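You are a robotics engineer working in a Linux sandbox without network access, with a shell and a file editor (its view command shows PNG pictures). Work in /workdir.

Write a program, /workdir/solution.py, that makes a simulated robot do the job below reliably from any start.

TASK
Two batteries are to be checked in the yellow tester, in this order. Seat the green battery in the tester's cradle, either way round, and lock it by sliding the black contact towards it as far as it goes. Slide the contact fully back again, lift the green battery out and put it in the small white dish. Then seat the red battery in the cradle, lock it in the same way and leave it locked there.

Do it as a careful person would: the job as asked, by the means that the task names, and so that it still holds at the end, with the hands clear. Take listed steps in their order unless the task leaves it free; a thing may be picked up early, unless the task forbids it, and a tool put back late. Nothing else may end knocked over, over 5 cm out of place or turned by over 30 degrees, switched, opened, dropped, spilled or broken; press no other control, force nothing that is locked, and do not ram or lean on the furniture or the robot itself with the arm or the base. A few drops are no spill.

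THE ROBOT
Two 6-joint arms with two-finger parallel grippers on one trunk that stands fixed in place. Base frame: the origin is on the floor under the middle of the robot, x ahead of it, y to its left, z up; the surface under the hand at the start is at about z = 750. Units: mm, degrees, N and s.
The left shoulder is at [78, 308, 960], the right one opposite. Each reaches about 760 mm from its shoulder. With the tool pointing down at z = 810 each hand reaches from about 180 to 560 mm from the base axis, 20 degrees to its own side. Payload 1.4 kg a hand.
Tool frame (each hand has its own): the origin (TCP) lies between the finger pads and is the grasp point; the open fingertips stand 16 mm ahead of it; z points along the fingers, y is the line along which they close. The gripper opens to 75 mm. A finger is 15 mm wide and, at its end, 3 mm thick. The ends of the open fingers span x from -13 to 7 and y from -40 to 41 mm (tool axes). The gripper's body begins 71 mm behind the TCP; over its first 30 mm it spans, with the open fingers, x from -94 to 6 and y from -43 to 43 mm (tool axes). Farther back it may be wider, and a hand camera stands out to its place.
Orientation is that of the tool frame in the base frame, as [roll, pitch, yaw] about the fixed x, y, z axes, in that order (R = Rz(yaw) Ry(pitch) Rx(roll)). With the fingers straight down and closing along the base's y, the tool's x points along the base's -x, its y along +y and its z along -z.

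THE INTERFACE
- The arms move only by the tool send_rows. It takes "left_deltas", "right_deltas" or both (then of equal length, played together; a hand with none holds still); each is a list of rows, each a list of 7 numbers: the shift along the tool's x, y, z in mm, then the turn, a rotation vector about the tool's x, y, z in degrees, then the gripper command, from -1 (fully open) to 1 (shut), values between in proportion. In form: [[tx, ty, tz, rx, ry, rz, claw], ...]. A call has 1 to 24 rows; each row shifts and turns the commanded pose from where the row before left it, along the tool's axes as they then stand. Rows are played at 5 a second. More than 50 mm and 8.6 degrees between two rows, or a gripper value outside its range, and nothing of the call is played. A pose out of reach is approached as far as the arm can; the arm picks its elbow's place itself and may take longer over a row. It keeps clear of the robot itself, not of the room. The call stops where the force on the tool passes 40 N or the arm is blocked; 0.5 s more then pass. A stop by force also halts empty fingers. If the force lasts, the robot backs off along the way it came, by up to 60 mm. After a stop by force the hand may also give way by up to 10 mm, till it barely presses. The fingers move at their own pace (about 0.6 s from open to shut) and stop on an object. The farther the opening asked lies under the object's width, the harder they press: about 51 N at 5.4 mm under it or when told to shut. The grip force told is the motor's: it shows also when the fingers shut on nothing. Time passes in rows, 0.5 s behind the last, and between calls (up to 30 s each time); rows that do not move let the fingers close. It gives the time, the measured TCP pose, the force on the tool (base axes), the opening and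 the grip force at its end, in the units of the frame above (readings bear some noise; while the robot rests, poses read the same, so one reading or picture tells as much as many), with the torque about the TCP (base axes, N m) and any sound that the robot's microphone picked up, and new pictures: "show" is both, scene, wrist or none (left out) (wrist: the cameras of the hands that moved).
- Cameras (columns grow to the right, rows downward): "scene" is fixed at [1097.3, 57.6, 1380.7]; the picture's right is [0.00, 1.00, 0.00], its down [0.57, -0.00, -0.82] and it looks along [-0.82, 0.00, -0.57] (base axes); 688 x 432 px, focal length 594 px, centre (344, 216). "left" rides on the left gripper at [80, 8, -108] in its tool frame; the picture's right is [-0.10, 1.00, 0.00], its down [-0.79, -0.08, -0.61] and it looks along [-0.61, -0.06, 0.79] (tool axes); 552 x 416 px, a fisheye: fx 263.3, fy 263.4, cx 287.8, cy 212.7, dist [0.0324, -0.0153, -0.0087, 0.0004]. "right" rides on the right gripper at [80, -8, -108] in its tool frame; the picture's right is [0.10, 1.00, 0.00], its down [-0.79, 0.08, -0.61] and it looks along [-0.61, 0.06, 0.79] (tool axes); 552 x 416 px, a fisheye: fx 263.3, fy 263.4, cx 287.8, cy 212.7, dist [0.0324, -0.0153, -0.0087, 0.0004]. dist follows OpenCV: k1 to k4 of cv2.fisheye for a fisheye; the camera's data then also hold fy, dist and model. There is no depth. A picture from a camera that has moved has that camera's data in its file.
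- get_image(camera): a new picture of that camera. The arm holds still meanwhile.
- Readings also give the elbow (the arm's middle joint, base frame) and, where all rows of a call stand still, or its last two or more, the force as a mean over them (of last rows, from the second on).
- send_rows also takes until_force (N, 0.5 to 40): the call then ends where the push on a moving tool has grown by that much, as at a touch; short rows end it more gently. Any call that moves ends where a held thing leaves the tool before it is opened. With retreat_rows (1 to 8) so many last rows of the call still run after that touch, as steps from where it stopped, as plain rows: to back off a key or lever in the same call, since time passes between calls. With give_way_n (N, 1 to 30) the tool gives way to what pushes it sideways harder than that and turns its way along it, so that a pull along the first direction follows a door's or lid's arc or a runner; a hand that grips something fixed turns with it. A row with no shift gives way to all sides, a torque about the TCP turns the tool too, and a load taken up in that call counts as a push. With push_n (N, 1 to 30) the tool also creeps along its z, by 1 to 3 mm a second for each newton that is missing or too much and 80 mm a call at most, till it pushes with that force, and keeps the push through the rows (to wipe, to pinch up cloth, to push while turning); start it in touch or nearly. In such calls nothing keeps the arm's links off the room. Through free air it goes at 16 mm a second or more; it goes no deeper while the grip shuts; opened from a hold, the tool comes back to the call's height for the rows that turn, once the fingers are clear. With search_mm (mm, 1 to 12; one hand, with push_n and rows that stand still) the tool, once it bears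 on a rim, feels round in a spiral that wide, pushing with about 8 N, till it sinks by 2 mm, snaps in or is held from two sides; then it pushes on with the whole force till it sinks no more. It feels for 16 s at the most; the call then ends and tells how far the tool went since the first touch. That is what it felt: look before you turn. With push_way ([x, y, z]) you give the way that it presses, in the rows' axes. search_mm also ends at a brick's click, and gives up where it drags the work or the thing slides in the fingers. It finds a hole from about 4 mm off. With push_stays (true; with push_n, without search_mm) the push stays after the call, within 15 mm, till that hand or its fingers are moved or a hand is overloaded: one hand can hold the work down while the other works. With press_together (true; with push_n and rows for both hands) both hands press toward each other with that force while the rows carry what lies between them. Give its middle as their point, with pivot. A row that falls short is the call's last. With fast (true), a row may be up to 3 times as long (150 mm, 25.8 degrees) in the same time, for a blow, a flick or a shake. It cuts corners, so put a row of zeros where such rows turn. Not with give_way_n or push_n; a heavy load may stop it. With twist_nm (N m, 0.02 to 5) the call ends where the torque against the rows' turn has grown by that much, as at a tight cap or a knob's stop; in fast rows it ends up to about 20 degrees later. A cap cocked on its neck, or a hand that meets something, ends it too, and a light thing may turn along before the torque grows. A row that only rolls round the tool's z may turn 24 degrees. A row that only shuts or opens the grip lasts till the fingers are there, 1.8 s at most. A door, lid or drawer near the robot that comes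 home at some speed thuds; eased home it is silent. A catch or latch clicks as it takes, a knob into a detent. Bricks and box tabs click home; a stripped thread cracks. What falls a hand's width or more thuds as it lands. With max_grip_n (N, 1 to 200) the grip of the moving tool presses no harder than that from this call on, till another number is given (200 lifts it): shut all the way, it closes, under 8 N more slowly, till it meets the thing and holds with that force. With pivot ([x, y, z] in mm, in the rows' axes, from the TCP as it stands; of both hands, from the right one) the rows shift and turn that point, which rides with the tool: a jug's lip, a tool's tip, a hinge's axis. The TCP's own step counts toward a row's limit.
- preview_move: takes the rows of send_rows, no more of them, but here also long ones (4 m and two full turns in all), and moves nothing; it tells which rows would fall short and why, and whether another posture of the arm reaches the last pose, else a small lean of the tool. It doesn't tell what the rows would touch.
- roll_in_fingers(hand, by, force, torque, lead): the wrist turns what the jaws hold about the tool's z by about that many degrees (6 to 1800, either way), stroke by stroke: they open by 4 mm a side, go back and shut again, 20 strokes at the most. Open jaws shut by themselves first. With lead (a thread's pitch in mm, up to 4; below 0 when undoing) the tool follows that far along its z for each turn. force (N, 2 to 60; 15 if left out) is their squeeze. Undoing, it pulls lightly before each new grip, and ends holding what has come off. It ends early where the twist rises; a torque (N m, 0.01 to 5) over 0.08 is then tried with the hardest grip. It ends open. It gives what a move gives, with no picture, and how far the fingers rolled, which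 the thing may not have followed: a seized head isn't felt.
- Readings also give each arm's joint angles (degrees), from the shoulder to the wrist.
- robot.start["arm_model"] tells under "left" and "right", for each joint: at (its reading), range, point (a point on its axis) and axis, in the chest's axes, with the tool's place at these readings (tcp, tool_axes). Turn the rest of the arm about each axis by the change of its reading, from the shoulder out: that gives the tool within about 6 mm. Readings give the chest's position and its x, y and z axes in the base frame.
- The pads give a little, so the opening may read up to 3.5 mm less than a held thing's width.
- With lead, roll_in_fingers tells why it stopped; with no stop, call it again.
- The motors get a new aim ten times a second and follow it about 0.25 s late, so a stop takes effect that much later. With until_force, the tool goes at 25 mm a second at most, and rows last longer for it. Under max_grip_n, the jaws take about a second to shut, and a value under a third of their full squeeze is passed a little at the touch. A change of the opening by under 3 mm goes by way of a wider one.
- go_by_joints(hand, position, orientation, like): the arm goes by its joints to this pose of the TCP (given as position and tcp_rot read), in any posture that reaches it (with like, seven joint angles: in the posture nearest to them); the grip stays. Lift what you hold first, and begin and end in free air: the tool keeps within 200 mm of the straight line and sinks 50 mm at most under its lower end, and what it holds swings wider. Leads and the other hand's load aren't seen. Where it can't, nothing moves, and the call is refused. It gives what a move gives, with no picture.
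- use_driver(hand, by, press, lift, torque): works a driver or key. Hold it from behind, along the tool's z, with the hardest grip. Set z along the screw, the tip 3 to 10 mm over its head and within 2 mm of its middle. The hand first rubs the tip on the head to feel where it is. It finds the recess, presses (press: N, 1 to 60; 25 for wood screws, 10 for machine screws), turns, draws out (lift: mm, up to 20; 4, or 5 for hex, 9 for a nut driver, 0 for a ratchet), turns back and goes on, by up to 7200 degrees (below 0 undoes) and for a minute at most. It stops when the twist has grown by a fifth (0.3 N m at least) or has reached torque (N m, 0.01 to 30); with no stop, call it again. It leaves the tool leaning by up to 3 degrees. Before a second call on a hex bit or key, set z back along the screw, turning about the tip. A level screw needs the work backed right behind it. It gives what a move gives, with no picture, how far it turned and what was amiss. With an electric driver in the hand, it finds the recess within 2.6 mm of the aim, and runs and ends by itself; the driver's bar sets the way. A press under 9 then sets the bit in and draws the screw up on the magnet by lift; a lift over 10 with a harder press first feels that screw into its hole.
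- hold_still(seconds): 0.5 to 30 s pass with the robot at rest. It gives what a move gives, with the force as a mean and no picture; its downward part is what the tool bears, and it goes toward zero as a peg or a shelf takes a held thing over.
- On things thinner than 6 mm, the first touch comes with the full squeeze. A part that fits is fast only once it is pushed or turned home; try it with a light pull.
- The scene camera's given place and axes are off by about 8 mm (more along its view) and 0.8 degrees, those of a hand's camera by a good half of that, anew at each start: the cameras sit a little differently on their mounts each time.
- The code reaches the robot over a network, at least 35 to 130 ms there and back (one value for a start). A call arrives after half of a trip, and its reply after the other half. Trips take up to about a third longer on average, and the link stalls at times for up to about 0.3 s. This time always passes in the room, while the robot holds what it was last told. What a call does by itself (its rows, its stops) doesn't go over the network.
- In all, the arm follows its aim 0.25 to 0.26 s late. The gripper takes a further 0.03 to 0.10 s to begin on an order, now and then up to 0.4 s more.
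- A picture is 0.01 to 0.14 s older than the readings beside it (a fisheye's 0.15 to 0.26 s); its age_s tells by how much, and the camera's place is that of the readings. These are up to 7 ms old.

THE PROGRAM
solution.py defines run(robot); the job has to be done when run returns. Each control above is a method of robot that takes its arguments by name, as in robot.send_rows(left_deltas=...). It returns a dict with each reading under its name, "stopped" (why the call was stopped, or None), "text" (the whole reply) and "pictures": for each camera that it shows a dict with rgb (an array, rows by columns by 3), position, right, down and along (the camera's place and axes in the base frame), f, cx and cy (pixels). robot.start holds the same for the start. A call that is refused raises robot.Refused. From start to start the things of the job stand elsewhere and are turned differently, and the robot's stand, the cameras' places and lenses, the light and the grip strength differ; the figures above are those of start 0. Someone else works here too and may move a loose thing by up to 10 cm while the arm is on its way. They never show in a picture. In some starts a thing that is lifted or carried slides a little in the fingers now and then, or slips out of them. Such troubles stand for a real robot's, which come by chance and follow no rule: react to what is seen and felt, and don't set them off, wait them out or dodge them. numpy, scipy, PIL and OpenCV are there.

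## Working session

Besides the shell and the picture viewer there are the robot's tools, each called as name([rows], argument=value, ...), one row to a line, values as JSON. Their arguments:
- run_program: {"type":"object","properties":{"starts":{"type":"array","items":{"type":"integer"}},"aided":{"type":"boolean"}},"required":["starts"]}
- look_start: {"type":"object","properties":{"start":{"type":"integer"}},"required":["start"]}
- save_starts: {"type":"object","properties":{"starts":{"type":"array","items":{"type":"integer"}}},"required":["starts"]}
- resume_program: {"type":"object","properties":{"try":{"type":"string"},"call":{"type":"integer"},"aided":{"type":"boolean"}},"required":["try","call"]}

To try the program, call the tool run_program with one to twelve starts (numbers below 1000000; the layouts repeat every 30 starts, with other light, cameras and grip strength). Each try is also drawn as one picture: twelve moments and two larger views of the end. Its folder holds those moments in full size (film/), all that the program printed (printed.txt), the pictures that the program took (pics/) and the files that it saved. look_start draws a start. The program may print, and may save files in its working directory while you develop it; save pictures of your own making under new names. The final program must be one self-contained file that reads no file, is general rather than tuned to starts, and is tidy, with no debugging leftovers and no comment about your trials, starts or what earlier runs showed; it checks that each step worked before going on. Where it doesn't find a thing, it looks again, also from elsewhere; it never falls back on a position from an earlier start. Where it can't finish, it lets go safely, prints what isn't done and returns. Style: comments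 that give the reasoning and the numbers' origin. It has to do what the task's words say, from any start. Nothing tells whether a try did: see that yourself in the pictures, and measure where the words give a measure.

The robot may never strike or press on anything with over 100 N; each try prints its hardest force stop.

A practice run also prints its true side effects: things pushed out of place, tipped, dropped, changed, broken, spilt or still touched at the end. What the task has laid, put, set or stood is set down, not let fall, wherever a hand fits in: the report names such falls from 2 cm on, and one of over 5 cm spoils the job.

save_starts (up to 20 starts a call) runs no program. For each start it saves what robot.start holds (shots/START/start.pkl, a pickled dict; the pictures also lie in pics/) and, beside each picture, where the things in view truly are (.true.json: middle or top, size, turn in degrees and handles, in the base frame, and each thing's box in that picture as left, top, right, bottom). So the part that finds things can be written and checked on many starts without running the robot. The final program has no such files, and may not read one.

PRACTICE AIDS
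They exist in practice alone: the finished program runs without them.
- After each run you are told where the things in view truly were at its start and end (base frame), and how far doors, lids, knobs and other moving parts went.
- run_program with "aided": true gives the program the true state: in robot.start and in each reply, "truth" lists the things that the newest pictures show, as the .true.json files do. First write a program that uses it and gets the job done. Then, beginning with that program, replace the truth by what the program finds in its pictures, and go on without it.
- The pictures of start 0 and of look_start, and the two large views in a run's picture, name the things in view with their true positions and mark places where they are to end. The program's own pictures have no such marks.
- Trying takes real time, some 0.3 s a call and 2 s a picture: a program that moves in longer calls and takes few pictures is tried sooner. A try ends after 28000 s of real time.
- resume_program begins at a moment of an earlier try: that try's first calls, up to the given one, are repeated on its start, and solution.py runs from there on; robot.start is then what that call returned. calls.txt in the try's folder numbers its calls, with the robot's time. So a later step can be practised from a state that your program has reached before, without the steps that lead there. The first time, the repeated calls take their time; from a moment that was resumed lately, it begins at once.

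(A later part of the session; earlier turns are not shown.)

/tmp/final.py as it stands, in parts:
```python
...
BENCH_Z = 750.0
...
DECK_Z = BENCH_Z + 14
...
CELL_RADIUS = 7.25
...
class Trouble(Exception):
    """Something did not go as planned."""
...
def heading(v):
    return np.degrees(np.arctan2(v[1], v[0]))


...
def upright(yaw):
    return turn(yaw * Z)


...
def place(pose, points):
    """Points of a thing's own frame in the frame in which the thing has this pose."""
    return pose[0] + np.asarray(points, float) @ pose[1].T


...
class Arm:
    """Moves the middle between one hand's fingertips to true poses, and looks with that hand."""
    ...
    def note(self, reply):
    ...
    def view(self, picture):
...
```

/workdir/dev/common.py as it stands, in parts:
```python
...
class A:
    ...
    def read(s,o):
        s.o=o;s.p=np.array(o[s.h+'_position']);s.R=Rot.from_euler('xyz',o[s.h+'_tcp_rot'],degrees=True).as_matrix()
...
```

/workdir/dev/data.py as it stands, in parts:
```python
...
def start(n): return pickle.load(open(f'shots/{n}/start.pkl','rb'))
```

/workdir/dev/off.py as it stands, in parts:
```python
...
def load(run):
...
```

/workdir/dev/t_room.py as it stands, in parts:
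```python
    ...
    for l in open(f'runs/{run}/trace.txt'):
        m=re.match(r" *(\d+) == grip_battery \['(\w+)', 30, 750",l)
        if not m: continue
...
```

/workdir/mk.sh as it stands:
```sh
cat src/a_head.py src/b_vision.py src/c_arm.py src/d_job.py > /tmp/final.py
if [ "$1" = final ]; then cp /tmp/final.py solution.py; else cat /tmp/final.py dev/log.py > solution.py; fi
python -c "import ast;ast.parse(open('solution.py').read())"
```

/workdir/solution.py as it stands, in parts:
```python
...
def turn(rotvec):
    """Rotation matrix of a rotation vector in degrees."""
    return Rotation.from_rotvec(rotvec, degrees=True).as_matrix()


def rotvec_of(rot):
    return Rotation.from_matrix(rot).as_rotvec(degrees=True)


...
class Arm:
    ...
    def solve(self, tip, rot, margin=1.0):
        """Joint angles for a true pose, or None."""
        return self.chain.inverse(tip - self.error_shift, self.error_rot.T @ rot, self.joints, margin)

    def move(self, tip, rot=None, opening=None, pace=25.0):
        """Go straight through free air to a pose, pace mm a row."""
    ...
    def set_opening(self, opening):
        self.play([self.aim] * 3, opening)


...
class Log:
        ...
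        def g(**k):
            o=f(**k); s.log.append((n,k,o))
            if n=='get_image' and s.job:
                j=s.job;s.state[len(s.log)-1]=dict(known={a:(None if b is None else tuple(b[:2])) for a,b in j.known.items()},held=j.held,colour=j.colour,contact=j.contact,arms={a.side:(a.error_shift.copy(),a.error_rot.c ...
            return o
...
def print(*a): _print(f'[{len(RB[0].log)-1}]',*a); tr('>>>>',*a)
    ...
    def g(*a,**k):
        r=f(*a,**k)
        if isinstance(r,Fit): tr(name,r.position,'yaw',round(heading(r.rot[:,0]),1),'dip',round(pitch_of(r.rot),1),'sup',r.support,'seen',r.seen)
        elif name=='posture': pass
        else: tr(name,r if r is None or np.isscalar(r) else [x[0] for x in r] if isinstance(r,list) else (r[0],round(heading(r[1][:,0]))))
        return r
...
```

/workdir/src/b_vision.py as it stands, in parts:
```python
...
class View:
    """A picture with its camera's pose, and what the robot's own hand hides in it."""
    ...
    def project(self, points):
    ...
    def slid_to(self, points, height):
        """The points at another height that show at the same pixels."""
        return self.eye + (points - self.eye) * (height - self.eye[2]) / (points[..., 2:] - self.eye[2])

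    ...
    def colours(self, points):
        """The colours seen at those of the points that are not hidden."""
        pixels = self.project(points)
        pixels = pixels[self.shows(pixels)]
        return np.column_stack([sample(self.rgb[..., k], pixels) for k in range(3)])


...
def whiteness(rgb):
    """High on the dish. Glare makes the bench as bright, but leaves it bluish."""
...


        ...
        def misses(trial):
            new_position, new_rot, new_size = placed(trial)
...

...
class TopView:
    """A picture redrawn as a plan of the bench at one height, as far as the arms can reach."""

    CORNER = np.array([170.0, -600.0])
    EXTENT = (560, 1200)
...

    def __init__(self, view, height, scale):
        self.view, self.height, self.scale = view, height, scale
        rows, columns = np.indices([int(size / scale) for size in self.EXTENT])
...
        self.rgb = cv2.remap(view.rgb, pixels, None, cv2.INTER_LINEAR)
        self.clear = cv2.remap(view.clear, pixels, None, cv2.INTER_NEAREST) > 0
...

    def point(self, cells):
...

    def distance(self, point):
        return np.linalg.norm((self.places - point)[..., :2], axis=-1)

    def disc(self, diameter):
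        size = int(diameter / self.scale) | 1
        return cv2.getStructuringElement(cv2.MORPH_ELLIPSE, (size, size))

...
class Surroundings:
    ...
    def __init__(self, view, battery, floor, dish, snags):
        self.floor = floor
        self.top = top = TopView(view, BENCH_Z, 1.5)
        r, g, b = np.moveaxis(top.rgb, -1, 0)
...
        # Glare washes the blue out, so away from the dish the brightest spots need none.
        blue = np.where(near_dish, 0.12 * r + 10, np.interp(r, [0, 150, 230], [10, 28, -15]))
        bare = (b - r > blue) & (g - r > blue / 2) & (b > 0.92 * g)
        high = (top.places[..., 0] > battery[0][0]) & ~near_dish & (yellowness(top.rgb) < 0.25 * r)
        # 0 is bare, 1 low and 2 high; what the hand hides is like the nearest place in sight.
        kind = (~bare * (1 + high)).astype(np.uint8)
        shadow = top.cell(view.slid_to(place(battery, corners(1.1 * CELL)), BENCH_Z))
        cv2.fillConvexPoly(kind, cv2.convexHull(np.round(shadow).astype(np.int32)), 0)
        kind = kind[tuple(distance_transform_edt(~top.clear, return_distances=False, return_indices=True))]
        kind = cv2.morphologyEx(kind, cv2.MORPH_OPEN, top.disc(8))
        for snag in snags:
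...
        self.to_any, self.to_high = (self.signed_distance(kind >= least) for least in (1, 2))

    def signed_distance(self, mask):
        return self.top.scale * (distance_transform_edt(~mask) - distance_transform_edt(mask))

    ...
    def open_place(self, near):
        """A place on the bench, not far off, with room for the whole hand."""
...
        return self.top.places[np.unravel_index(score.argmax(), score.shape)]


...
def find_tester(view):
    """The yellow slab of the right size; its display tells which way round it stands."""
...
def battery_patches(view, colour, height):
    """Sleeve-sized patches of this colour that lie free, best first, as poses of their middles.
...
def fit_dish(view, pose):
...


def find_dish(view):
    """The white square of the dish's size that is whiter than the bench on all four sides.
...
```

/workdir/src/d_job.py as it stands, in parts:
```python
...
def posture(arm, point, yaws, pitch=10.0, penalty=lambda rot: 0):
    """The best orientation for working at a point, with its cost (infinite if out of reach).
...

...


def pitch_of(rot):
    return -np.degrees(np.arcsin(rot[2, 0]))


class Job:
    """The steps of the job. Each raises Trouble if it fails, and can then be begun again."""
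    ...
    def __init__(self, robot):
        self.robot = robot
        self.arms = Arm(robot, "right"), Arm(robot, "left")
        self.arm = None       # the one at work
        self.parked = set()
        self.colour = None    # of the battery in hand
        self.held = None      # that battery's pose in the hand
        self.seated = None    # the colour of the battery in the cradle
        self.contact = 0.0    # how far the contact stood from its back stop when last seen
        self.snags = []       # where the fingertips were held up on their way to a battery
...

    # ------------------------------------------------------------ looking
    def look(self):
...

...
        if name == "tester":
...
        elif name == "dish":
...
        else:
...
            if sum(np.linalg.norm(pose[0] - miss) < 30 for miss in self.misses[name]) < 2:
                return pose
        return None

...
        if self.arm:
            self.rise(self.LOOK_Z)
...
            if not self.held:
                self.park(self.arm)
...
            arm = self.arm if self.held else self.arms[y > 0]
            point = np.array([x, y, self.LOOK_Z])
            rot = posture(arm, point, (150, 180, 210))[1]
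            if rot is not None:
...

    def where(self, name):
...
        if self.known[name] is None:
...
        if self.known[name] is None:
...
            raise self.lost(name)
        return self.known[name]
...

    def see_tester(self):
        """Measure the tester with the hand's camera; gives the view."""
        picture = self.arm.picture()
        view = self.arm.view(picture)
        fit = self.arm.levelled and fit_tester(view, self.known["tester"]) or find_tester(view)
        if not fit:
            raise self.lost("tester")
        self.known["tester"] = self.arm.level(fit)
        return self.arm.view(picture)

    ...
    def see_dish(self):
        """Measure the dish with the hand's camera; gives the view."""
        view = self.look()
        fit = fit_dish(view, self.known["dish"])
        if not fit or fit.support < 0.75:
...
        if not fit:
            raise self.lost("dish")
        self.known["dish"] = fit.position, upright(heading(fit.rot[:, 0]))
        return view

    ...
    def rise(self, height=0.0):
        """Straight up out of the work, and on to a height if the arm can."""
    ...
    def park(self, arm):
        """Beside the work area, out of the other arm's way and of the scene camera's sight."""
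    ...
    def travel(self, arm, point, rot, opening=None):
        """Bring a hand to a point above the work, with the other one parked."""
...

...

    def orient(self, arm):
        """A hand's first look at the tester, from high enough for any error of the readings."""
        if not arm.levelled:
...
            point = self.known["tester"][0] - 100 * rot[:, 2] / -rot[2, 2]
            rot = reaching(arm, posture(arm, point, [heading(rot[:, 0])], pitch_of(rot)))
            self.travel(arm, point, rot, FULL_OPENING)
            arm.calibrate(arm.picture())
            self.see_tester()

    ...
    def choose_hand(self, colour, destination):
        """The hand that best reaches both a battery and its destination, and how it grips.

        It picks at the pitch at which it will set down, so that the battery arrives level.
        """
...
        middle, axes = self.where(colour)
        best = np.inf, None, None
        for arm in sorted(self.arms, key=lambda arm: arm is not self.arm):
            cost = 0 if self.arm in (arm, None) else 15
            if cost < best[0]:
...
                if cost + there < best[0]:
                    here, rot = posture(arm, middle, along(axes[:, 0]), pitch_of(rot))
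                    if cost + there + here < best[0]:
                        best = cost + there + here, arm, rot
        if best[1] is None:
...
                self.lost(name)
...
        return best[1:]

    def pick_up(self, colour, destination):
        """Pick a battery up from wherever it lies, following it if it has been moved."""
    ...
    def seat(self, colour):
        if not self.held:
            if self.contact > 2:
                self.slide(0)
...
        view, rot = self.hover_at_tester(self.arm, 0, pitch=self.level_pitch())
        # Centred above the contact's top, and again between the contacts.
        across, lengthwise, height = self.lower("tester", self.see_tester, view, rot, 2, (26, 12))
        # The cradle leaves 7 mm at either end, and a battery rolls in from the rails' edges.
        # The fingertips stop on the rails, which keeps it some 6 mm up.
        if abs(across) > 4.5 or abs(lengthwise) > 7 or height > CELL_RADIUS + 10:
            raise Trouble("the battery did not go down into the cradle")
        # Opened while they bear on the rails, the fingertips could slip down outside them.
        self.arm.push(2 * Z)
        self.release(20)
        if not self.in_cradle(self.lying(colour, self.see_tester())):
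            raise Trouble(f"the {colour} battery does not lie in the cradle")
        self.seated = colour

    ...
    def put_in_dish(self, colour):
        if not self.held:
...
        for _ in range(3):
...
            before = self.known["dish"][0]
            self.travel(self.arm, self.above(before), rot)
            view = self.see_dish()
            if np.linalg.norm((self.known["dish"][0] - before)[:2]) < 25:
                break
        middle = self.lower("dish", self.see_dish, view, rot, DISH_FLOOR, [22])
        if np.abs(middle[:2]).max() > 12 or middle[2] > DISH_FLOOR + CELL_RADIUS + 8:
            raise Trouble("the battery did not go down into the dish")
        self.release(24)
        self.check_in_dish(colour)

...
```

```bash
cd /workdir; python - <<'E'
p='src/d_job.py';s=open(p).read()
a=s.index('    def note_things(self, view, names):');b=s.index('    def see_tester(self):')
s=s[:a]+'''    def search(self, view, name):
        """Look for a thing anywhere in a view, but for places where it was twice sought in vain."""
        if name == "tester":
            fit = find_tester(view)
            poses = [standing(view, fit, DECK_Z)] if fit else []
        elif name == "dish":
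            fit = find_dish(view)
            poses = [standing(view, fit, BENCH_Z)] if fit else []
        else:
            poses = battery_patches(view, name, BENCH_Z + CELL_RADIUS)
        for pose in poses:
            if sum(np.linalg.norm(pose[0] - place) < 30 for place in self.misses[name]) < 2:
                return pose
        return None

    def lookouts(self):
        """Views of the bench: from where the hand is, from the scene camera, from all along it."""
        if self.arm:
            self.rise(self.LOOK_Z)
            yield self.look()
            if not self.held:
                self.park(self.arm)
        yield View(self.robot.get_image(camera="scene")["pictures"]["scene"])
        for y, x in product((-150, 50, -320, 250), (360, 460)):
            arm = self.arm if self.held else self.arms[y > 0]
            point = np.array([x, y, self.LOOK_Z])
            rot = posture(arm, point, (150, 180, 210))[1]
            if rot is not None:
                # Shut fingers hide the least.
                self.travel(arm, point, rot, 0)
                yield self.look()

    def where(self, name):
        """A thing's last seen pose; if it is lost, it is searched for."""
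        if self.known[name] is None:
            poses = (self.search(view, name) for view in self.lookouts())
            self.known[name] = next(filter(None, poses), None)
        if self.known[name] is None:
            self.misses[name] = []
            raise self.lost(name)
        return self.known[name]

    def lost(self, name):
        """Forget where a thing is; gives the Trouble to raise."""
        if self.known[name]:
            self.misses[name].append(self.known[name][0])
        self.known[name] = None
        return Trouble(f"cannot see the {name}" + " battery" * (name in ("green", "red")))

'''+s[b:]
s=s.replace('''        self.known = {}       # each thing's pose when last seen, None if it is lost
        self.note_things(View(robot.start["pictures"]["scene"]), ("tester", "dish", "green", "red"))
''','''        # Where each thing was sought in vain, and its pose when last seen (None if it is lost).
        self.misses = {name: [] for name in ("tester", "dish", "green", "red")}
        scene = View(robot.start["pictures"]["scene"])
        self.known = {name: self.search(scene, name) for name in self.misses}
''')
s=s.replace('''def pitch_of(rot):''','''def standing(view, fit, height):
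    """A fit put flat at a known height: its distance is the least sure of its measures."""
    return view.slid_to(fit.position, height), upright(heading(fit.rot[:, 0]))


def pitch_of(rot):''')
s=s.replace("pose[0] - place) < 30 for place in","pose[0] - miss) < 30 for miss in")
s=s.replace('''            rough = find_dish(view)
            fit = rough and fit_dish(view, rough) or fit
''','''            fit = find_dish(view) or fit
''')
s=s.replace('''        if best[1] is None:
            raise Trouble(f"no hand reaches the {colour} battery and its place")
''','''        if best[1] is None:
            # Most likely one of the two was mistaken for something else.
            for name in (colour, destination):
                self.lost(name)
            raise Trouble(f"no hand reaches both the {colour} battery and the {destination}")
''')
s=s.replace('''        middle, axes = self.where(colour)
        best = np.inf, None, None
''','''        self.where(destination)
        middle, axes = self.where(colour)
        best = np.inf, None, None
''')
s=s.replace("there, rot = destination(arm)","there, rot = self.posture_at(destination, arm)")
a=s.index('    def cradle_posture(');b=s.index('    def orient(')
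s=s[:a]+'''    def posture_at(self, name, arm, pitch=10.0):
        """For a battery that lies along the cradle, or along a side or a diagonal of the dish."""
        position, axes = self.where(name)
        step = 180 if name == "tester" else 45
        return posture(arm, position, heading(axes[:, 1]) + np.arange(0, 360, step), pitch)

'''+s[b:]
s=s.replace("self.pick_up(colour, self.cradle_posture)",'self.pick_up(colour, "tester")').replace("self.pick_up(colour, self.dish_posture)",'self.pick_up(colour, "dish")')
s=s.replace("self.cradle_posture(",'self.posture_at("tester", ').replace("self.dish_posture(",'self.posture_at("dish", ')
open(p,'w').write(s)
p='src/b_vision.py';s=open(p).read()
s=s.replace('''    EXTENT = (560, 1200)
''','''    EXTENT = (560, 1200)
    RADIUS = 740
''')
s=s.replace('''        pixels = view.project(self.point(np.stack([columns, rows], axis=-1))).astype(np.float32)
''','''        self.places = self.point(np.stack([columns, rows], axis=-1))
        pixels = view.project(self.places).astype(np.float32)
''')
s=s.replace('''        self.clear = cv2.remap(view.clear, pixels, None, cv2.INTER_NEAREST) > 0
''','''        self.clear = cv2.remap(view.clear, pixels, None, cv2.INTER_NEAREST) > 0
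        self.clear &= self.distance(np.zeros(3)) < self.RADIUS
''')
s=s.replace('''    def disc(self, diameter):''','''    def distance(self, point):
        return np.linalg.norm((self.places - point)[..., :2], axis=-1)

    def disc(self, diameter):''')
s=s.replace('''        self.places = top.point(np.moveaxis(np.indices(top.clear.shape)[::-1], 0, -1))
''','')
s=s.replace('''    def distance(self, point):
        return np.linalg.norm((self.places - point)[..., :2], axis=-1)

    def signed_distance''','''    def signed_distance''')
s=s.replace("near_dish = self.distance(dish[0])","near_dish = top.distance(dish[0])").replace("high = (self.places[","high = (top.places[").replace("kind[self.distance(snag)","kind[top.distance(snag)")
s=s.replace("0.4 * self.distance(near)\n        return self.places[","0.4 * self.top.distance(near)\n        return self.top.places[")
open(p,'w').write(s)
E
sh mk.sh; grep -n "posture_at\|note_things\|self.places\|\.distance" src/*.py
```

```text
src/b_vision.py:240:        self.places = self.point(np.stack([columns, rows], axis=-1))
src/b_vision.py:241:        pixels = view.project(self.places).astype(np.float32)
src/b_vision.py:244:        self.clear &= self.distance(np.zeros(3)) < self.RADIUS
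src/b_vision.py:254:        return np.linalg.norm((self.places - point)[..., :2], axis=-1)
src/b_vision.py:285:        near_dish = top.distance(dish[0]) < 70 if dish else np.zeros_like(top.clear)
src/b_vision.py:297:            kind[top.distance(snag) < 4] = 2
src/b_vision.py:312:        score = np.minimum(self.to_any, 60) - 0.4 * self.top.distance(near)
src/d_job.py:249:    def posture_at(self, name, arm, pitch=10.0):
src/d_job.py:258:            rot = reaching(arm, self.posture_at("tester", arm))
src/d_job.py:272:            rot = reaching(arm, self.posture_at("tester", arm, pitch))
src/d_job.py:302:                there, rot = self.posture_at(destination, arm)
src/d_job.py:476:            cost, rot = self.posture_at("tester", arm)
src/d_job.py:520:            rot = reaching(self.arm, self.posture_at("dish", self.arm, self.level_pitch()))
```

```bash
cd /workdir; python - <<'E'
p='src/d_job.py';s=open(p).read()
s=s.replace('''        self.where(destination)
        middle, axes = self.where(colour)
''','''        for name in ("tester", destination, colour):
            self.where(name)
        middle, axes = self.known[colour]
''')
open(p,'w').write(s)
import re,glob,numpy as np
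for f in sorted(glob.glob('runs/0[01][9012]*/trace.txt')):
    seq=[];out=[]
    for l in open(f):
        if '== grip_battery' in l: seq.append([])
        m=re.search(r'held \[(.*?)\] \[(.*?)\]',l)
        if m and seq: seq[-1].append([float(x) for x in m[1].split()]+[float(x) for x in m[2].split(',')])
    for q in seq:
        if q:
            d=np.ptp(np.array(q),axis=0)
            if d[0]>2.5 or d[2]>2.5 or d[5]>0.07: out.append(d[[0,2,5]].round(2).tolist())
    if out: print(f,out)
E
cat > dev/inject.py <<'E'

# practice only: let the battery go in mid-air once per carry, to exercise the recovery
import zlib
INJ=dict(rng=None,done=set())
_travel=Job.travel
def travel(s,arm,point,rot,opening=None):
    if INJ['rng'] is None: INJ['rng']=np.random.default_rng(zlib.crc32(s.robot.start['pictures']['scene']['rgb'].tobytes()))
    key=(s.colour,INJ.get('dest'))
    if s.held and key not in INJ['done']:
        INJ['done'].add(key);g=INJ['rng'];s.rise()
        d=np.linalg.norm((point-arm.tip)[:2]);left=g.choice([0,g.uniform(10,45),g.uniform(30,80),g.uniform(0,d)])
        f=max(0,1-left/max(d,1));mid=arm.tip+f*(point-arm.tip)+g.normal(0,3,3)*[1,1,0]
        r=arm.rot@turn(f*rotvec_of(arm.rot.T@rot))
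        if arm.solve(mid,r) is None: r=rot
        arm.move(mid,r);arm.set_opening(20);arm.set_opening(0)
        print('INJECTED DROP',key,'at',arm.tip,'left',round(left))
        raise Trouble('slipped')
    return _travel(s,arm,point,rot,opening)
Job.travel=travel
_pick=Job.pick_up
def pick_up(s,colour,dest): INJ['dest']=dest;return _pick(s,colour,dest)
Job.pick_up=pick_up
E
sh mk.sh; cat dev/inject.py >> solution.py
```

```text
runs/009_start10/trace.txt [[2.5, 1.3, 0.2]]
runs/009_start3/trace.txt [[1.3, 0.9, 0.11]]
runs/010_start15/trace.txt [[1.7, 0.7, 0.14]]
runs/010_start23/trace.txt [[1.7, 0.8, 0.13]]
runs/010_start29/trace.txt [[1.1, 0.8, 0.11]]
runs/011_start15/trace.txt [[2.3, 1.9, 0.23]]
```

run_program(starts=[65,210,265,256], aided=true)

```text
start 65: the program ran to its end; ended at 687 s after 396 calls; force stops 0; side effects: cell on the floor; picture: runs/018_start65/film.png
truly, at the start (base frame, mm): aa battery middle [480.0, 168.0, 757.0], turned 109.0 degrees; tester cradle top [421.0, 3.0, 764.0], turned -90.0 degrees; contact slider middle [421.0, -36.0, 775.0], slid to 0.0 (shut 0.0, open 16.0); white weighing dish middle [445.0, -260.0, 757.0], turned 81.0 degrees; aa battery middle [359.0, -123.0, 757.0], turned 148.0 degrees; cell tester middle [435.0, 0.0, 765.0], turned -90.0 degrees; green-spot cap middle [611.0, -39.0, 821.0], turned -40.0 degrees; green-topped cylinder middle [611.0, -39.0, 789.0], turned -40.0 degrees; pass bin middle [645.0, -155.0, 775.0], turned -90.0 degrees; blue-spot cap middle [611.0, 33.0, 821.0], turned -90.0 degrees; front belt selector middle [596.0, 328.0, 802.0], turned to 0.0 degrees (shut -45.0, open 45.0); reject bin middle [645.0, -285.0, 775.0], turned -90.0 degrees; blue-topped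 cylinder middle [611.0, 33.0, 789.0], turned -90.0 degrees; orange-spot cap middle [679.0, -39.0, 821.0], turned 60.0 degrees; rear belt selector middle [596.0, 262.0, 802.0], turned to 0.0 degrees (shut -45.0, open 45.0); orange-topped cylinder middle [679.0, -39.0, 789.0], turned 60.0 degrees
truly, at the end (base frame, mm): aa battery middle [446.0, -260.0, 761.0], turned -100.0 degrees; tester cradle top [421.0, 3.0, 764.0], turned -90.0 degrees; contact slider middle [421.0, -35.0, 775.0], slid to 1.0 (shut 0.0, open 16.0); white weighing dish middle [445.0, -260.0, 757.0], turned 81.0 degrees; aa battery middle [242.0, -98.0, 7.0], turned -49.0 degrees; front belt selector middle [596.0, 328.0, 802.0], turned to 0.0 degrees (shut -45.0, open 45.0); rear belt selector middle [596.0, 262.0, 802.0], turned to 0.0 degrees (shut -45.0, open 45.0); speed table note middle [619.0, 429.0, 751.0], its own corners [[567.0, 479.0, 750.0], [567.0, 379.0, 750.0], [672.0, 379.0, 750.0], [672.0, 479.0, 750.0]], 100% lying open; speed dial middle [596.0, 196.0, 802.0], turned to 90.0 degrees (shut 0.0, open 180.0); power switch middle [659.0, 340.0, 796.0], turned to 11.0 degrees (shut -11.0, open 11.0); reject bin middle [645.0, -285.0, 775.0], turned -90.0 degrees; mode dial middle [596.0, 131.0, 802.0], turned to 0.0 degrees (shut 0.0, open 60.0); front drive wheel middle [691.0, 534.0, 801.0], turned to 0.0 degrees (shut 0.0, open 360.0); jog button middle [659.0, 215.0, 794.0], slid to -0.0 (shut 0.0, open 3.0); sensor lead middle [684.0, 522.0, 759.0]; reset button middle [659.0, 180.0, 794.0], slid to -0.0 (shut 0.0, open 3.0)
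truly, parts that move: contact slider slides from 0 (shut) to 16 (open) mm: 0 at the start, 0 to 16.1 on the way, 1 at the end; front belt selector turns from -45 (shut) to 45 (open) degrees: 0 at the start, 0 to 0 on the way, 0 at the end; rear belt selector turns from -45 (shut) to 45 (open) degrees: 0 at the start, 0 to 0 on the way, 0 at the end; power switch turns from -11 (shut) to 11 (open) degrees: 11 at the start, 11 to 11 on the way, 11 at the end; speed dial turns from 0 (shut) to 180 (open) degrees: 90 at the start, 90 to 90 on the way, 90 at the end; mode dial turns from 0 (shut) to 60 (open) degrees: 0 at the start, 0 to 0 on the way, 0 at the end; emergency stop button slides from 0 (shut) to 6 (open) mm: 0 at the start, 0 to 0 on the way, 0 at the end; reset button slides from 0 (shut) to 3 (open) mm: -0 at the start, -0 to -0 on the way, -0 at the end
[18] INJECTED DROP ('green', 'tester') at [425.3  14.2 798.8] left 27
[18] seat and lock the green battery: slipped
[24] seat and lock the green battery: cannot see the green battery
[36] seat and lock the green battery: the fingers are held up above the battery's middle
[48] seat and lock the green battery: the green battery is not between the fingers
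[54] seat and lock the green battery: cannot see the green battery
[163] INJECTED DROP ('green', 'dish') at [418.9 -13.6 804.2] left 258
[163] put the green battery in the dish: slipped
[211] INJECTED DROP ('red', 'tester') at [394.2 -59.1 798.4] left 47
[211] seat and lock the red battery: slipped
[235] seat and lock the red battery: no hand reaches both the red battery and the tester
[260] seat and lock the red battery: no hand reaches both the red battery and the tester
[285] seat and lock the red battery: cannot see the red battery
[288] seat and lock the red battery: no hand reaches both the red battery and the tester
[328] seat and lock the red battery: no hand reaches both the red battery and the tester
[369] seat and lock the red battery: cannot see the red battery
[393] seat and lock the red battery: no hand reaches both the red battery and the tester
[396] Not done: seat and lock the red battery

start 210: the program ran to its end; ended at 270 s after 200 calls; force stops 0; side effects: none; picture: runs/018_start210/film.png
truly, at the start (base frame, mm): aa battery middle [479.0, 154.0, 757.0], turned 3.0 degrees; tester cradle top [421.0, -47.0, 764.0], turned -90.0 degrees; contact slider middle [421.0, -86.0, 775.0], slid to 0.0 (shut 0.0, open 16.0); white weighing dish middle [518.0, -225.0, 757.0], turned -176.0 degrees; aa battery middle [408.0, -248.0, 757.0], turned -12.0 degrees; cell tester middle [435.0, -50.0, 765.0], turned -90.0 degrees; front belt selector middle [596.0, 278.0, 802.0], turned to 0.0 degrees (shut -45.0, open 45.0); green-spot cap middle [611.0, -89.0, 821.0], turned -40.0 degrees; speed table note middle [619.0, 379.0, 751.0], its own corners [[567.0, 429.0, 750.0], [567.0, 329.0, 750.0], [672.0, 329.0, 750.0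], [672.0, 429.0, 750.0]], 100% lying open; green-topped cylinder middle [611.0, -89.0, 789.0], turned -40.0 degrees; blue-spot cap middle [611.0, -17.0, 821.0], turned -90.0 degrees; rear belt selector middle [596.0, 212.0, 802.0], turned to 0.0 degrees (shut -45.0, open 45.0); blue-topped cylinder middle [611.0, -17.0, 789.0], turned -90.0 degrees; power switch middle [659.0, 290.0, 796.0], turned to 11.0 degrees (shut -11.0, open 11.0); pass bin middle [645.0, -205.0, 775.0], turned -90.0 degrees; front drive wheel middle [691.0, 484.0, 801.0], turned to 0.0 degrees (shut 0.0, open 360.0)
truly, at the end (base frame, mm): aa battery middle [513.0, -223.0, 761.0], turned -132.0 degrees; tester cradle top [421.0, -47.0, 764.0], turned -90.0 degrees; contact slider middle [421.0, -70.0, 775.0], slid to 16.0 (shut 0.0, open 16.0); white weighing dish middle [517.0, -224.0, 757.0], turned -176.0 degrees; aa battery middle [422.0, -39.0, 771.0], turned 90.0 degrees; front belt selector middle [596.0, 278.0, 802.0], turned to 0.0 degrees (shut -45.0, open 45.0); speed table note middle [619.0, 379.0, 751.0], its own corners [[567.0, 429.0, 750.0], [567.0, 329.0, 750.0], [672.0, 329.0, 750.0], [672.0, 429.0, 750.0]], 100% lying open; rear belt selector middle [596.0, 212.0, 802.0], turned to 0.0 degrees (shut -45.0, open 45.0); reject bin middle [645.0, -335.0, 775.0], turned -90.0 degrees; power switch middle [659.0, 290.0, 796.0], turned to 11.0 degrees (shut -11.0, open 11.0); front drive wheel middle [691.0, 484.0, 801.0], turned to 0.0 degrees (shut 0.0, open 360.0); speed dial middle [596.0, 146.0, 802.0], turned to 90.0 degrees (shut 0.0, open 180.0); cell tester middle [435.0, -50.0, 765.0], turned -90.0 degrees; pass bin middle [645.0, -205.0, 775.0], turned -90.0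 degrees
truly, parts that move: contact slider slides from 0 (shut) to 16 (open) mm: 0 at the start, 0 to 16.1 on the way, 16 at the end; front belt selector turns from -45 (shut) to 45 (open) degrees: 0 at the start, 0 to 0 on the way, 0 at the end; rear belt selector turns from -45 (shut) to 45 (open) degrees: 0 at the start, 0 to 0 on the way, 0 at the end; power switch turns from -11 (shut) to 11 (open) degrees: 11 at the start, 11 to 11 on the way, 11 at the end; front drive wheel turns from 0 (shut) to 360 (open) degrees: 0 at the start, 0 to 0 on the way, 0 at the end; speed dial turns from 0 (shut) to 180 (open) degrees: 90 at the start, 90 to 90 on the way, 90 at the end; mode dial turns from 0 (shut) to 60 (open) degrees: 0 at the start, 0 to 0 on the way, 0 at the end; emergency stop button slides from 0 (shut) to 6 (open) mm: 0 at the start, 0 to 0 on the way, 0 at the end
[24] INJECTED DROP ('green', 'tester') at [437.4  16.  799.5] left 77
[24] seat and lock the green battery: slipped
[110] INJECTED DROP ('green', 'dish') at [ 512.8 -149.3  805.2] left 61
[110] put the green battery in the dish: slipped
[150] INJECTED DROP ('red', 'tester') at [ 408.7 -195.2  802.2] left 147
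[150] seat and lock the red battery: slipped
[200] Done.

start 265: the program ran to its end; ended at 296 s after 229 calls; force stops 0; side effects: none; picture: runs/018_start265/film.png
truly, at the start (base frame, mm): aa battery middle [533.0, 93.0, 757.0], turned 16.0 degrees; tester cradle top [471.0, -47.0, 764.0], turned -90.0 degrees; contact slider middle [471.0, -86.0, 775.0], slid to 0.0 (shut 0.0, open 16.0); white weighing dish middle [525.0, -235.0, 757.0], turned 32.0 degrees; aa battery middle [415.0, -297.0, 757.0], turned 13.0 degrees; cell tester middle [485.0, -50.0, 765.0], turned -90.0 degrees; green-spot cap middle [661.0, -89.0, 821.0], turned -40.0 degrees; green-topped cylinder middle [661.0, -89.0, 789.0], turned -40.0 degrees; blue-spot cap middle [661.0, -17.0, 821.0], turned -90.0 degrees; pass bin middle [695.0, -205.0, 775.0], turned -90.0 degrees; front belt selector middle [646.0, 278.0, 802.0], turned to 0.0 degrees (shut -45.0, open 45.0); blue-topped cylinder middle [661.0, -17.0, 789.0], turned -90.0 degrees; reject bin middle [695.0, -335.0, 775.0], turned -90.0 degrees; orange-spot cap middle [729.0, -89.0, 821.0], turned 60.0 degrees; speed table note middle [669.0, 379.0, 751.0], its own corners [[617.0, 429.0, 750.0], [617.0, 329.0, 750.0], [722.0, 329.0, 750.0], [722.0, 429.0, 750.0]], 100% lying open; rear belt selector middle [646.0, 212.0, 802.0], turned to 0.0 degrees (shut -45.0, open 45.0)
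truly, at the end (base frame, mm): aa battery middle [496.0, -55.0, 771.0], turned -91.0 degrees; tester cradle top [471.0, -49.0, 764.0], turned -91.0 degrees; contact slider middle [471.0, -88.0, 775.0], slid to 0.0 (shut 0.0, open 16.0); white weighing dish middle [525.0, -235.0, 757.0], turned 32.0 degrees; aa battery middle [415.0, -297.0, 757.0], turned 13.0 degrees; front belt selector middle [646.0, 278.0, 802.0], turned to 0.0 degrees (shut -45.0, open 45.0); speed table note middle [669.0, 379.0, 751.0], its own corners [[617.0, 429.0, 750.0], [617.0, 329.0, 750.0], [722.0, 329.0, 750.0], [722.0, 429.0, 750.0]], 100% lying open; rear belt selector middle [646.0, 212.0, 802.0], turned to 0.0 degrees (shut -45.0, open 45.0); reject bin middle [695.0, -335.0, 775.0], turned -90.0 degrees; cell tester middle [485.0, -52.0, 765.0], turned -91.0 degrees; power switch middle [709.0, 290.0, 796.0], turned to 11.0 degrees (shut -11.0, open 11.0)
truly, parts that move: contact slider slides from 0 (shut) to 16 (open) mm: 0 at the start, 0 to 16 on the way, 0 at the end; front belt selector turns from -45 (shut) to 45 (open) degrees: 0 at the start, 0 to 0 on the way, 0 at the end; rear belt selector turns from -45 (shut) to 45 (open) degrees: 0 at the start, 0 to 0 on the way, 0 at the end; mode dial turns from 0 (shut) to 60 (open) degrees: 0 at the start, 0 to 0 on the way, 0 at the end; speed dial turns from 0 (shut) to 180 (open) degrees: 90 at the start, 90 to 90 on the way, 90 at the end; emergency stop button slides from 0 (shut) to 6 (open) mm: 0 at the start, 0 to 0 on the way, 0 at the end; reset button slides from 0 (shut) to 3 (open) mm: -0 at the start, -0 to -0 on the way, -0 at the end; jog button slides from 0 (shut) to 3 (open) mm: -0 at the start, -0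 to -0 on the way, -0 at the end
[33] INJECTED DROP ('green', 'tester') at [474.4 -41.2 801.3] left 0
[33] seat and lock the green battery: slipped
[62] seat and lock the green battery: cannot see the green battery
[75] seat and lock the green battery: the green battery is not between the fingers
[79] seat and lock the green battery: cannot see the green battery
[171] INJECTED DROP ('green', 'dish') at [481.4 -64.4 802.4] left 0
[171] put the green battery in the dish: slipped
[175] put the green battery in the dish: the right hand is held up
[180] put the green battery in the dish: the right hand is held up
[192] put the green battery in the dish: the battery did not go down into the dish
[198] put the green battery in the dish: the right hand is held up
[203] put the green battery in the dish: the right hand is held up
[209] put the green battery in the dish: the right hand is held up
[221] put the green battery in the dish: the battery did not go down into the dish
[229] Not done: put the green battery in the dish; seat and lock the red battery

start 256: the program ran to its end; ended at 513 s after 287 calls; force stops 0; side effects: cell on the floor; picture: runs/018_start256/film.png
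truly, at the start (base frame, mm): aa battery middle [448.0, 171.0, 757.0], turned 59.0 degrees; tester cradle top [471.0, 3.0, 764.0], turned -90.0 degrees; contact slider middle [471.0, -36.0, 775.0], slid to 0.0 (shut 0.0, open 16.0); white weighing dish middle [546.0, -286.0, 757.0], turned 60.0 degrees; aa battery middle [389.0, -105.0, 757.0], turned -104.0 degrees; cell tester middle [485.0, 0.0, 765.0], turned -90.0 degrees; front belt selector middle [646.0, 328.0, 802.0], turned to 0.0 degrees (shut -45.0, open 45.0); green-spot cap middle [661.0, -39.0, 821.0], turned -40.0 degrees; green-topped cylinder middle [661.0, -39.0, 789.0], turned -40.0 degrees; rear belt selector middle [646.0, 262.0, 802.0], turned to 0.0 degrees (shut -45.0, open 45.0); blue-spot cap middle [661.0, 33.0, 821.0], turned -90.0 degrees; speed table note middle [669.0, 429.0, 751.0], its own corners [[617.0, 479.0, 750.0], [617.0, 379.0, 750.0], [722.0, 379.0, 750.0], [722.0, 479.0, 750.0]], 100% lying open
truly, at the end (base frame, mm): aa battery middle [545.0, -289.0, 761.0], turned -120.0 degrees; tester cradle top [471.0, 3.0, 764.0], turned -91.0 degrees; contact slider middle [470.0, -36.0, 775.0], slid to 0.0 (shut 0.0, open 16.0); white weighing dish middle [546.0, -286.0, 757.0], turned 60.0 degrees; aa battery middle [289.0, -6.0, 7.0], turned -89.0 degrees; front belt selector middle [646.0, 328.0, 802.0], turned to 0.0 degrees (shut -45.0, open 45.0); rear belt selector middle [646.0, 262.0, 802.0], turned to 0.0 degrees (shut -45.0, open 45.0); speed table note middle [669.0, 429.0, 751.0], its own corners [[617.0, 479.0, 750.0], [617.0, 379.0, 750.0], [722.0, 379.0, 750.0], [722.0, 479.0, 750.0]], 100% lying open; speed dial middle [646.0, 196.0, 802.0], turned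 to 90.0 degrees (shut 0.0, open 180.0); power switch middle [709.0, 340.0, 796.0], turned to 11.0 degrees (shut -11.0, open 11.0); reject bin middle [695.0, -285.0, 775.0], turned -90.0 degrees
truly, parts that move: contact slider slides from 0 (shut) to 16 (open) mm: 0 at the start, 0 to 16.1 on the way, 0 at the end; front belt selector turns from -45 (shut) to 45 (open) degrees: 0 at the start, 0 to 0 on the way, 0 at the end; rear belt selector turns from -45 (shut) to 45 (open) degrees: 0 at the start, 0 to 0 on the way, 0 at the end; mode dial turns from 0 (shut) to 60 (open) degrees: 0 at the start, 0 to 0 on the way, 0 at the end; speed dial turns from 0 (shut) to 180 (open) degrees: 90 at the start, 90 to 90 on the way, 90 at the end; emergency stop button slides from 0 (shut) to 6 (open) mm: 0 at the start, 0 to 0 on the way, 0 at the end; reset button slides from 0 (shut) to 3 (open) mm: -0 at the start, -0 to -0 on the way, -0 at the end; jog button slides from 0 (shut) to 3 (open) mm: -0 at the start, -0 to -0 on the way, -0 at the end
[21] INJECTED DROP ('green', 'tester') at [470.7  -4.  800.7] left 0
[21] seat and lock the green battery: slipped
[113] INJECTED DROP ('green', 'dish') at [ 529.7 -286.5  803.3] left 0
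[113] put the green battery in the dish: slipped
[150] INJECTED DROP ('red', 'tester') at [468.7   6.  798.4] left 0
[150] seat and lock the red battery: slipped
[168] seat and lock the red battery: cannot see the red battery
[185] seat and lock the red battery: cannot see the red battery
[209] seat and lock the red battery: cannot see the red battery
[226] seat and lock the red battery: cannot see the red battery
[243] seat and lock the red battery: cannot see the red battery
[267] seat and lock the red battery: cannot see the red battery
[284] seat and lock the red battery: cannot see the red battery
[287] Not done: seat and lock the red battery
```

```bash
cd /workdir; awk '$1>=168 && $1<=198' runs/018_start265/trace.txt | cut -c1-210; cat dev/dump.py
```

```text
168 fit_battery [474.2 -21.8 804. ] yaw 88.9 dip 0.2 sup 0.85 seen 0.59
168   held [ 1.2 -0.1 -1.1] [-0.98, -0.01, 0.18]
169     r to [484.  -66.6 804.1] err [-2.9  1.1 -1.7] rot [-0.   0.2  0. ] w 12.9 t 217.4 
171 >>>> INJECTED DROP ('green', 'dish') at [481.4 -64.4 802.4] left 0
171 >>>> put the green battery in the dish: slipped
171 == recover []
172 == put_in_dish ['green']
173     r to [488.  -64.9 804.1] err [0.5 1.  1.3] rot [-0.1 -0.1  0.3] w 12.6 t 222.2 
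173   posture yaw -89 pitch 10 roll 0 q [ 30.  47.  74.  47.  81. -61.]
174 fit_dish [489.9 -55.8 744.8] yaw -1.1 dip -0.1 sup 0.92 seen 0.89
174 fit_battery None
174   held [ 1.2 -0.1 -1.1] [-0.98, -0.01, 0.18]
175     r to [489.8 -54.4 773.2] err [ 5.6 -7.1 11. ] rot [-1.  -1.1 -0.6] w 12.6 t 224.3 
175 >>>> put the green battery in the dish: the right hand is held up
175 == recover []
177     r to [496.2 -61.4 804.5] err [-0.5 -0.4 -3.8] rot [0.1 0.2 0.1] w 12.6 t 226.7 
177 == put_in_dish ['green']
178     r to [489.9 -55.8 804.5] err [1.3 2.3 1.4] rot [ 0.4  0.  -0. ] w 12.6 t 227.7 
178   posture yaw -91 pitch 10 roll 0 q [ 31.  48.  71.  48.  81. -58.]
179 fit_dish [488.5 -51.9 746.6] yaw -1.0 dip -0.1 sup 0.86 seen 0.91
179 fit_battery None
179   held [ 1.2 -0.1 -1.1] [-0.98, -0.01, 0.18]
180     r to [488.5 -50.6 775. ] err [5.2 1.8 7.8] rot [ 0.7 -0.9 -0.1] w 12.6 t 229.9 
180 >>>> put the green battery in the dish: the right hand is held up
180 == recover []
182     r to [494.1 -49.2 804.2] err [-1.4 -0.6 -4.6] rot [-0.3  0.4  0.1] w 12.6 t 232.2 
182 == put_in_dish ['green']
183     r to [492.6 -49.8 804.1] err [-1.  -0.2 -3.2] rot [-0.   0.3 -0. ] w 12.6 t 233.3 
184     r to [488.5 -51.9 804.1] err [-2.4  0.1 -2.4] rot [-0.1  0.2  0.3] w 12.6 t 234.2 
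184   posture yaw -91 pitch 10 roll 0 q [ 31.  48.  72.  47.  81. -58.]
185 fit_dish [488.6 -51.7 745.6] yaw -0.7 dip -0.0 sup 0.84 seen 0.89
185 fit_battery None
185   held [ 1.2 -0.1 -1.1] [-0.98, -0.01, 0.18]
186     r to [488.6 -50.4 774. ] err [-1.8 -0.3  9.2] rot [0.1 0.  0.2] w 12.6 t 236.2 
187     r to [488.6 -50.4 774. ] err [4.7 3.2 4. ] rot [ 0.8 -1.1 -0.2] w 12.6 t 238.8 
188     r to [488.6 -50.4 774. ] err [5.  2.3 1.8] rot [ 0.7 -1.1  0.1] w 12.6 t 241.0 
189 fit_dish [487.6 -52.2 744.5] yaw -0.8 dip 0.0 sup 0.86 seen 0.88
189 fit_battery None
189   held [ 1.2 -0.1 -1.1] [-0.98, -0.01, 0.18]
190     r to [487.6 -50.8 746.4] err [ 6.4  4.  24.5] rot [ 0.7 -1.8 -0. ] w 12.6 t 244.0 
192 fit_dish [487.3 -51.  745.3] yaw -0.7 dip 0.0 sup 0.86 seen 0.88
192 fit_battery [493.4 -36.2 776.2] yaw 90.4 dip 2.5 sup 0.92 seen 0.28
192   held [-11.1   0.1   0.1] [-0.97, 0.03, 0.23]
192 >>>> put the green battery in the dish: the battery did not go down into the dish
192 == recover []
194     r to [492.9 -47.5 804.2] err [-2.8 -2.  -6.4] rot [-0.6  0.9  0. ] w 12.6 t 247.8 
194 == put_in_dish ['green']
195     r to [490.1 -49.5 804.5] err [-2.6 -1.4 -2.4] rot [-0.3  0.6 -0.1] w 12.6 t 248.8 
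196     r to [487.3 -51.  804.5] err [-3.8 -0.3 -4.5] rot [-0.2  0.9  0.3] w 12.6 t 249.9 
196   posture yaw -91 pitch 15 roll 1 q [ 30.  46.  77.  43.  76. -59.]
197 fit_dish [490.3 -54.3 747. ] yaw -1.0 dip -0.1 sup 0.83 seen 0.93
197 fit_battery [483.3 -40.5 802.7] yaw 91.7 dip -2.2 sup 0.92 seen 0.28
197   held [-11.1   0.3   0.2] [-0.97, 0.04, 0.22]
198     r to [490.4 -65.1 773.5] err [-3.8  7.1  4.5] rot [0.6 0.9 0.3] w 12.6 t 251.9 
198 >>>> put the green battery in the dish: the right hand is held up
198 == recover []
import sys,pickle,os,cv2,numpy as np
run=sys.argv[1];log=pickle.load(open(f'runs/{run}/log.pkl','rb'))
out=sys.argv[2];cols=int(sys.argv[3]);sc=float(sys.argv[4]);ims=[]
for k in map(int,sys.argv[5:]):
    for c,p in log[k][2].get('pictures',{}).items():
        im=cv2.resize(p['rgb'][...,::-1],(int(552*sc),int(416*sc)),interpolation=cv2.INTER_CUBIC if sc>1 else cv2.INTER_AREA)
        cv2.putText(im,f'{k}',(4,16),0,0.6,(0,255,255),2);ims.append(im)
while len(ims)%cols: ims.append(ims[0]*0)
cv2.imwrite(out,np.vstack([np.hstack(ims[i:i+cols]) for i in range(0,len(ims),cols)]))
```

```bash
cd /workdir; grep -n "find_dish\|fit_dish" runs/018_start265/trace.txt | head -8; awk '$1>=140 && $1<=160' runs/018_start265/trace.txt | cut -c1-170 | head -30; grep "find_dish" runs/018_start{65,210,256}/trace.txt | cut -c1-150
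```

```text
1:  0 fit_dish None
2:  0 find_dish None
283:152 fit_dish None
284:152 find_dish None
286:154 fit_dish [488.1 -59.8 754.4] yaw 0.6 dip 0.1 sup 0.71 seen 1.0
287:154 find_dish [488.1 -59.8 754.4] yaw 0.6 dip 0.1 sup 0.71 seen 1.0
324:174 fit_dish [489.9 -55.8 744.8] yaw -1.1 dip -0.1 sup 0.92 seen 0.89
334:179 fit_dish [488.5 -51.9 746.6] yaw -1.0 dip -0.1 sup 0.86 seen 0.91
140     r to [474.5 -56.  771.3] err [0.  0.1 7. ] rot [-0. -0. -0.] w 13.9 t 176.8 
141     r to [474.1 -75.2 771.3] err [1.1 1.9 8.9] rot [ 0.5 -0.4 -0.3] w 13.9 t 178.9 
142 fit_tester [476.2 -33.8 765.5] yaw -1.5 dip -0.1 sup 0.93 seen 0.56
142   tip in T [  0.1 -39.5  14.8] err -6.6 [-3.9  6.6 -0. ]
142 slider_travel 1.33
143     r to [474.  -79.5 769.9] err [1.2 5.  8.9] rot [ 0.7 -0.5 -0. ] w 13.9 t 180.4 
144 fit_tester [476.  -34.1 763.9] yaw -1.3 dip -0.1 sup 0.92 seen 0.55
144   tip in T [  0.1 -40.4  14.9] err -6.45 [-4.   6.6 -0. ]
144 slider_travel 0.45
145     r to [473.9 -83.  770. ] err [1.6 7.  9.7] rot [ 1.3 -0.5  0.3] w 13.9 t 181.8 
146 fit_tester [476.3 -35.4 765.1] yaw -1.2 dip -0.1 sup 0.93 seen 0.55
146   tip in T [  0.1 -40.5  14.8] err -7.37 [-4.2  6.7 -0. ]
146 slider_travel 0.36
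149     r to [474.5 -75.8 797.6] err [ 1.  -0.1  0.3] rot [ 0.  -0.1 -0.1] w 29.9 t 185.7 
150 fit_tester [475.9 -34.3 763.8] yaw -1.1 dip -0.1 sup 0.89 seen 0.59
150   tip in T [  0.5 -41.8  33.9] err -7.34 [-3.9  6.7 -0. ]
150 slider_travel 0.47
150 == put_in_dish ['green']
150 == pick_up ['green', 'dish']
151     r to [475.6 -75.9 870. ] err [-0.7 -0.4 -1. ] rot [ 0.4  0.1 -0.2] w 29.9 t 187.6 
152 fit_dish None
152 find_dish None
153     r to [ 300. -420.  900.] err [-0.4  0.6 -1.3] rot [0.4 0.1 0.1] w 29.9 t 194.6 
154 fit_dish [488.1 -59.8 754.4] yaw 0.6 dip 0.1 sup 0.71 seen 1.0
154 find_dish [488.1 -59.8 754.4] yaw 0.6 dip 0.1 sup 0.71 seen 1.0
155     r to [471.9 -49.2 805.6] err [ 0.6 -1.1 -0.5] rot [-0.2 -0.1 -0.1] w 29.9 t 202.4 
155   posture yaw -89 pitch 10 roll 0 q [ 33.  45.  77.  46.  82. -58.]
156 fit_tester [472.7 -29.  762.2] yaw -0.8 dip 0.1 sup 0.89 seen 0.81
156   tip in T [  0.1 -21.3  42.9] err -5.52 [-3.9  6.7 -0. ]
156 battery_patches [array([473.8, -21. , 771.2])]
runs/018_start65/trace.txt:  0 find_dish None
runs/018_start65/trace.txt:145 find_dish None
runs/018_start65/trace.txt:147 find_dish None
runs/018_start65/trace.txt:149 find_dish [ 434.  -272.9  747.9] yaw 75.2 dip -0.2 sup 0.98 seen 1.0
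runs/018_start210/trace.txt:  0 find_dish None
runs/018_start210/trace.txt: 95 find_dish None
runs/018_start210/trace.txt: 97 find_dish [ 550.7 -198.8  748.2] yaw 5.4 dip -0.0 sup 0.61 seen 1.0
runs/018_start210/trace.txt:125 find_dish [ 519.2 -227.8  749.9] yaw 4.8 dip 0.1 sup 0.96 seen 1.0
runs/018_start256/trace.txt:  0 find_dish None
runs/018_start256/trace.txt: 96 find_dish None
runs/018_start256/trace.txt: 98 find_dish None
runs/018_start256/trace.txt:100 find_dish [ 535.3 -287.5  750.6] yaw 57.6 dip 0.0 sup 1.0 seen 1.0
```

```bash
cd /workdir; cat > dev/t_d3.py <<'E'
exec(open('dev/off.py').read())
import glob,re,os
def views(run,pat):
    log=pickle.load(open(f'runs/{run}/log.pkl','rb'));S=pickle.load(open(f'runs/{run}/state.pkl','rb'))
    rb=types.SimpleNamespace(start=log[0][2]);arms={}
    for l in open(f'runs/{run}/trace.txt'):
        m=re.match(r' *(\d+) '+pat+r' \[(.*?)\] yaw (\S+)',l)
        if not m: continue
        k=int(m[1]);pose=np.array(m[2].split(),float),upright(float(m[3]))
        if k not in S: continue
        (side,pic),=log[k][2]['pictures'].items()
        if side=='scene': yield k,View(pic),pose,l;continue
        if side not in arms:
            _c=Arm.calibrate;Arm.calibrate=lambda *a:None;arms[side]=Arm(rb,side);Arm.calibrate=_c
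        a=arms[side];j=k
        while side+'_position' not in log[j][2]: j-=1
        a.note(log[j][2]);a.error_shift,a.error_rot,a.mount=S[k]['arms'][side]
        yield k,a.view(pic),pose,l
if __name__=='__main__':
  for run in sorted(os.listdir('runs')):
    if run<'010' or not os.path.exists(f'runs/{run}/state.pkl'): continue
    o=[]
    for k,v,p,l in views(run,'fit_dish'):
        g=np.arange(-28,29,4.);rgb=v.colours(place(p,[[x,y,4] for x in g for y in g]))
        o.append(f'{np.median(whiteness(rgb)):.0f}/{np.percentile(whiteness(rgb),75):.0f}')
    print(run,*o)
E
python dev/t_d3.py
```

```text
010_start15 112/115 91/105 75/87 95/108
010_start16 105/113 103/116 83/95 92/108
010_start18 106/113 86/94 62/70 86/96
010_start19 126/127 114/120 100/107 77/87 82/95
010_start20
010_start21 82/92 64/73 52/58 62/72
010_start23 93/106 80/88 57/69 67/77
010_start24 118/119 116/120 89/103 93/107
010_start26 114/122 91/101 68/74 79/87
010_start27 89/108 77/90 57/70 72/82
010_start28 68/72 62/66 51/54 60/66
010_start29 100/110 80/89 61/68 84/91
011_start15 107/111 94/105 79/89 89/101
011_start20 83/89 73/80 60/67 69/76
011_start24 115/116 126/127 97/111 100/117
012_start107 126/127 126/127 125/127 126/127
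012_start41 97/105 88/98 66/76 81/92
012_start50 111/113 102/109 85/92 97/109
012_start65
012_start78 124/127 90/98 74/83 85/97
012_start92 70/75 58/63 48/55 58/64
018_start210 73/90 126/127 119/126 84/95 68/79 78/98
018_start256 125/127 98/116 69/112 46/52 68/98
018_start265 61/74 -112/-32 -129/-100 -126/-96 -112/-88 -120/-93 -118/-89 -125/-100 -129/-96 -124/-94 -111/-26 -115/-23
018_start65 110/111 106/115 91/109 72/82 91/109
```

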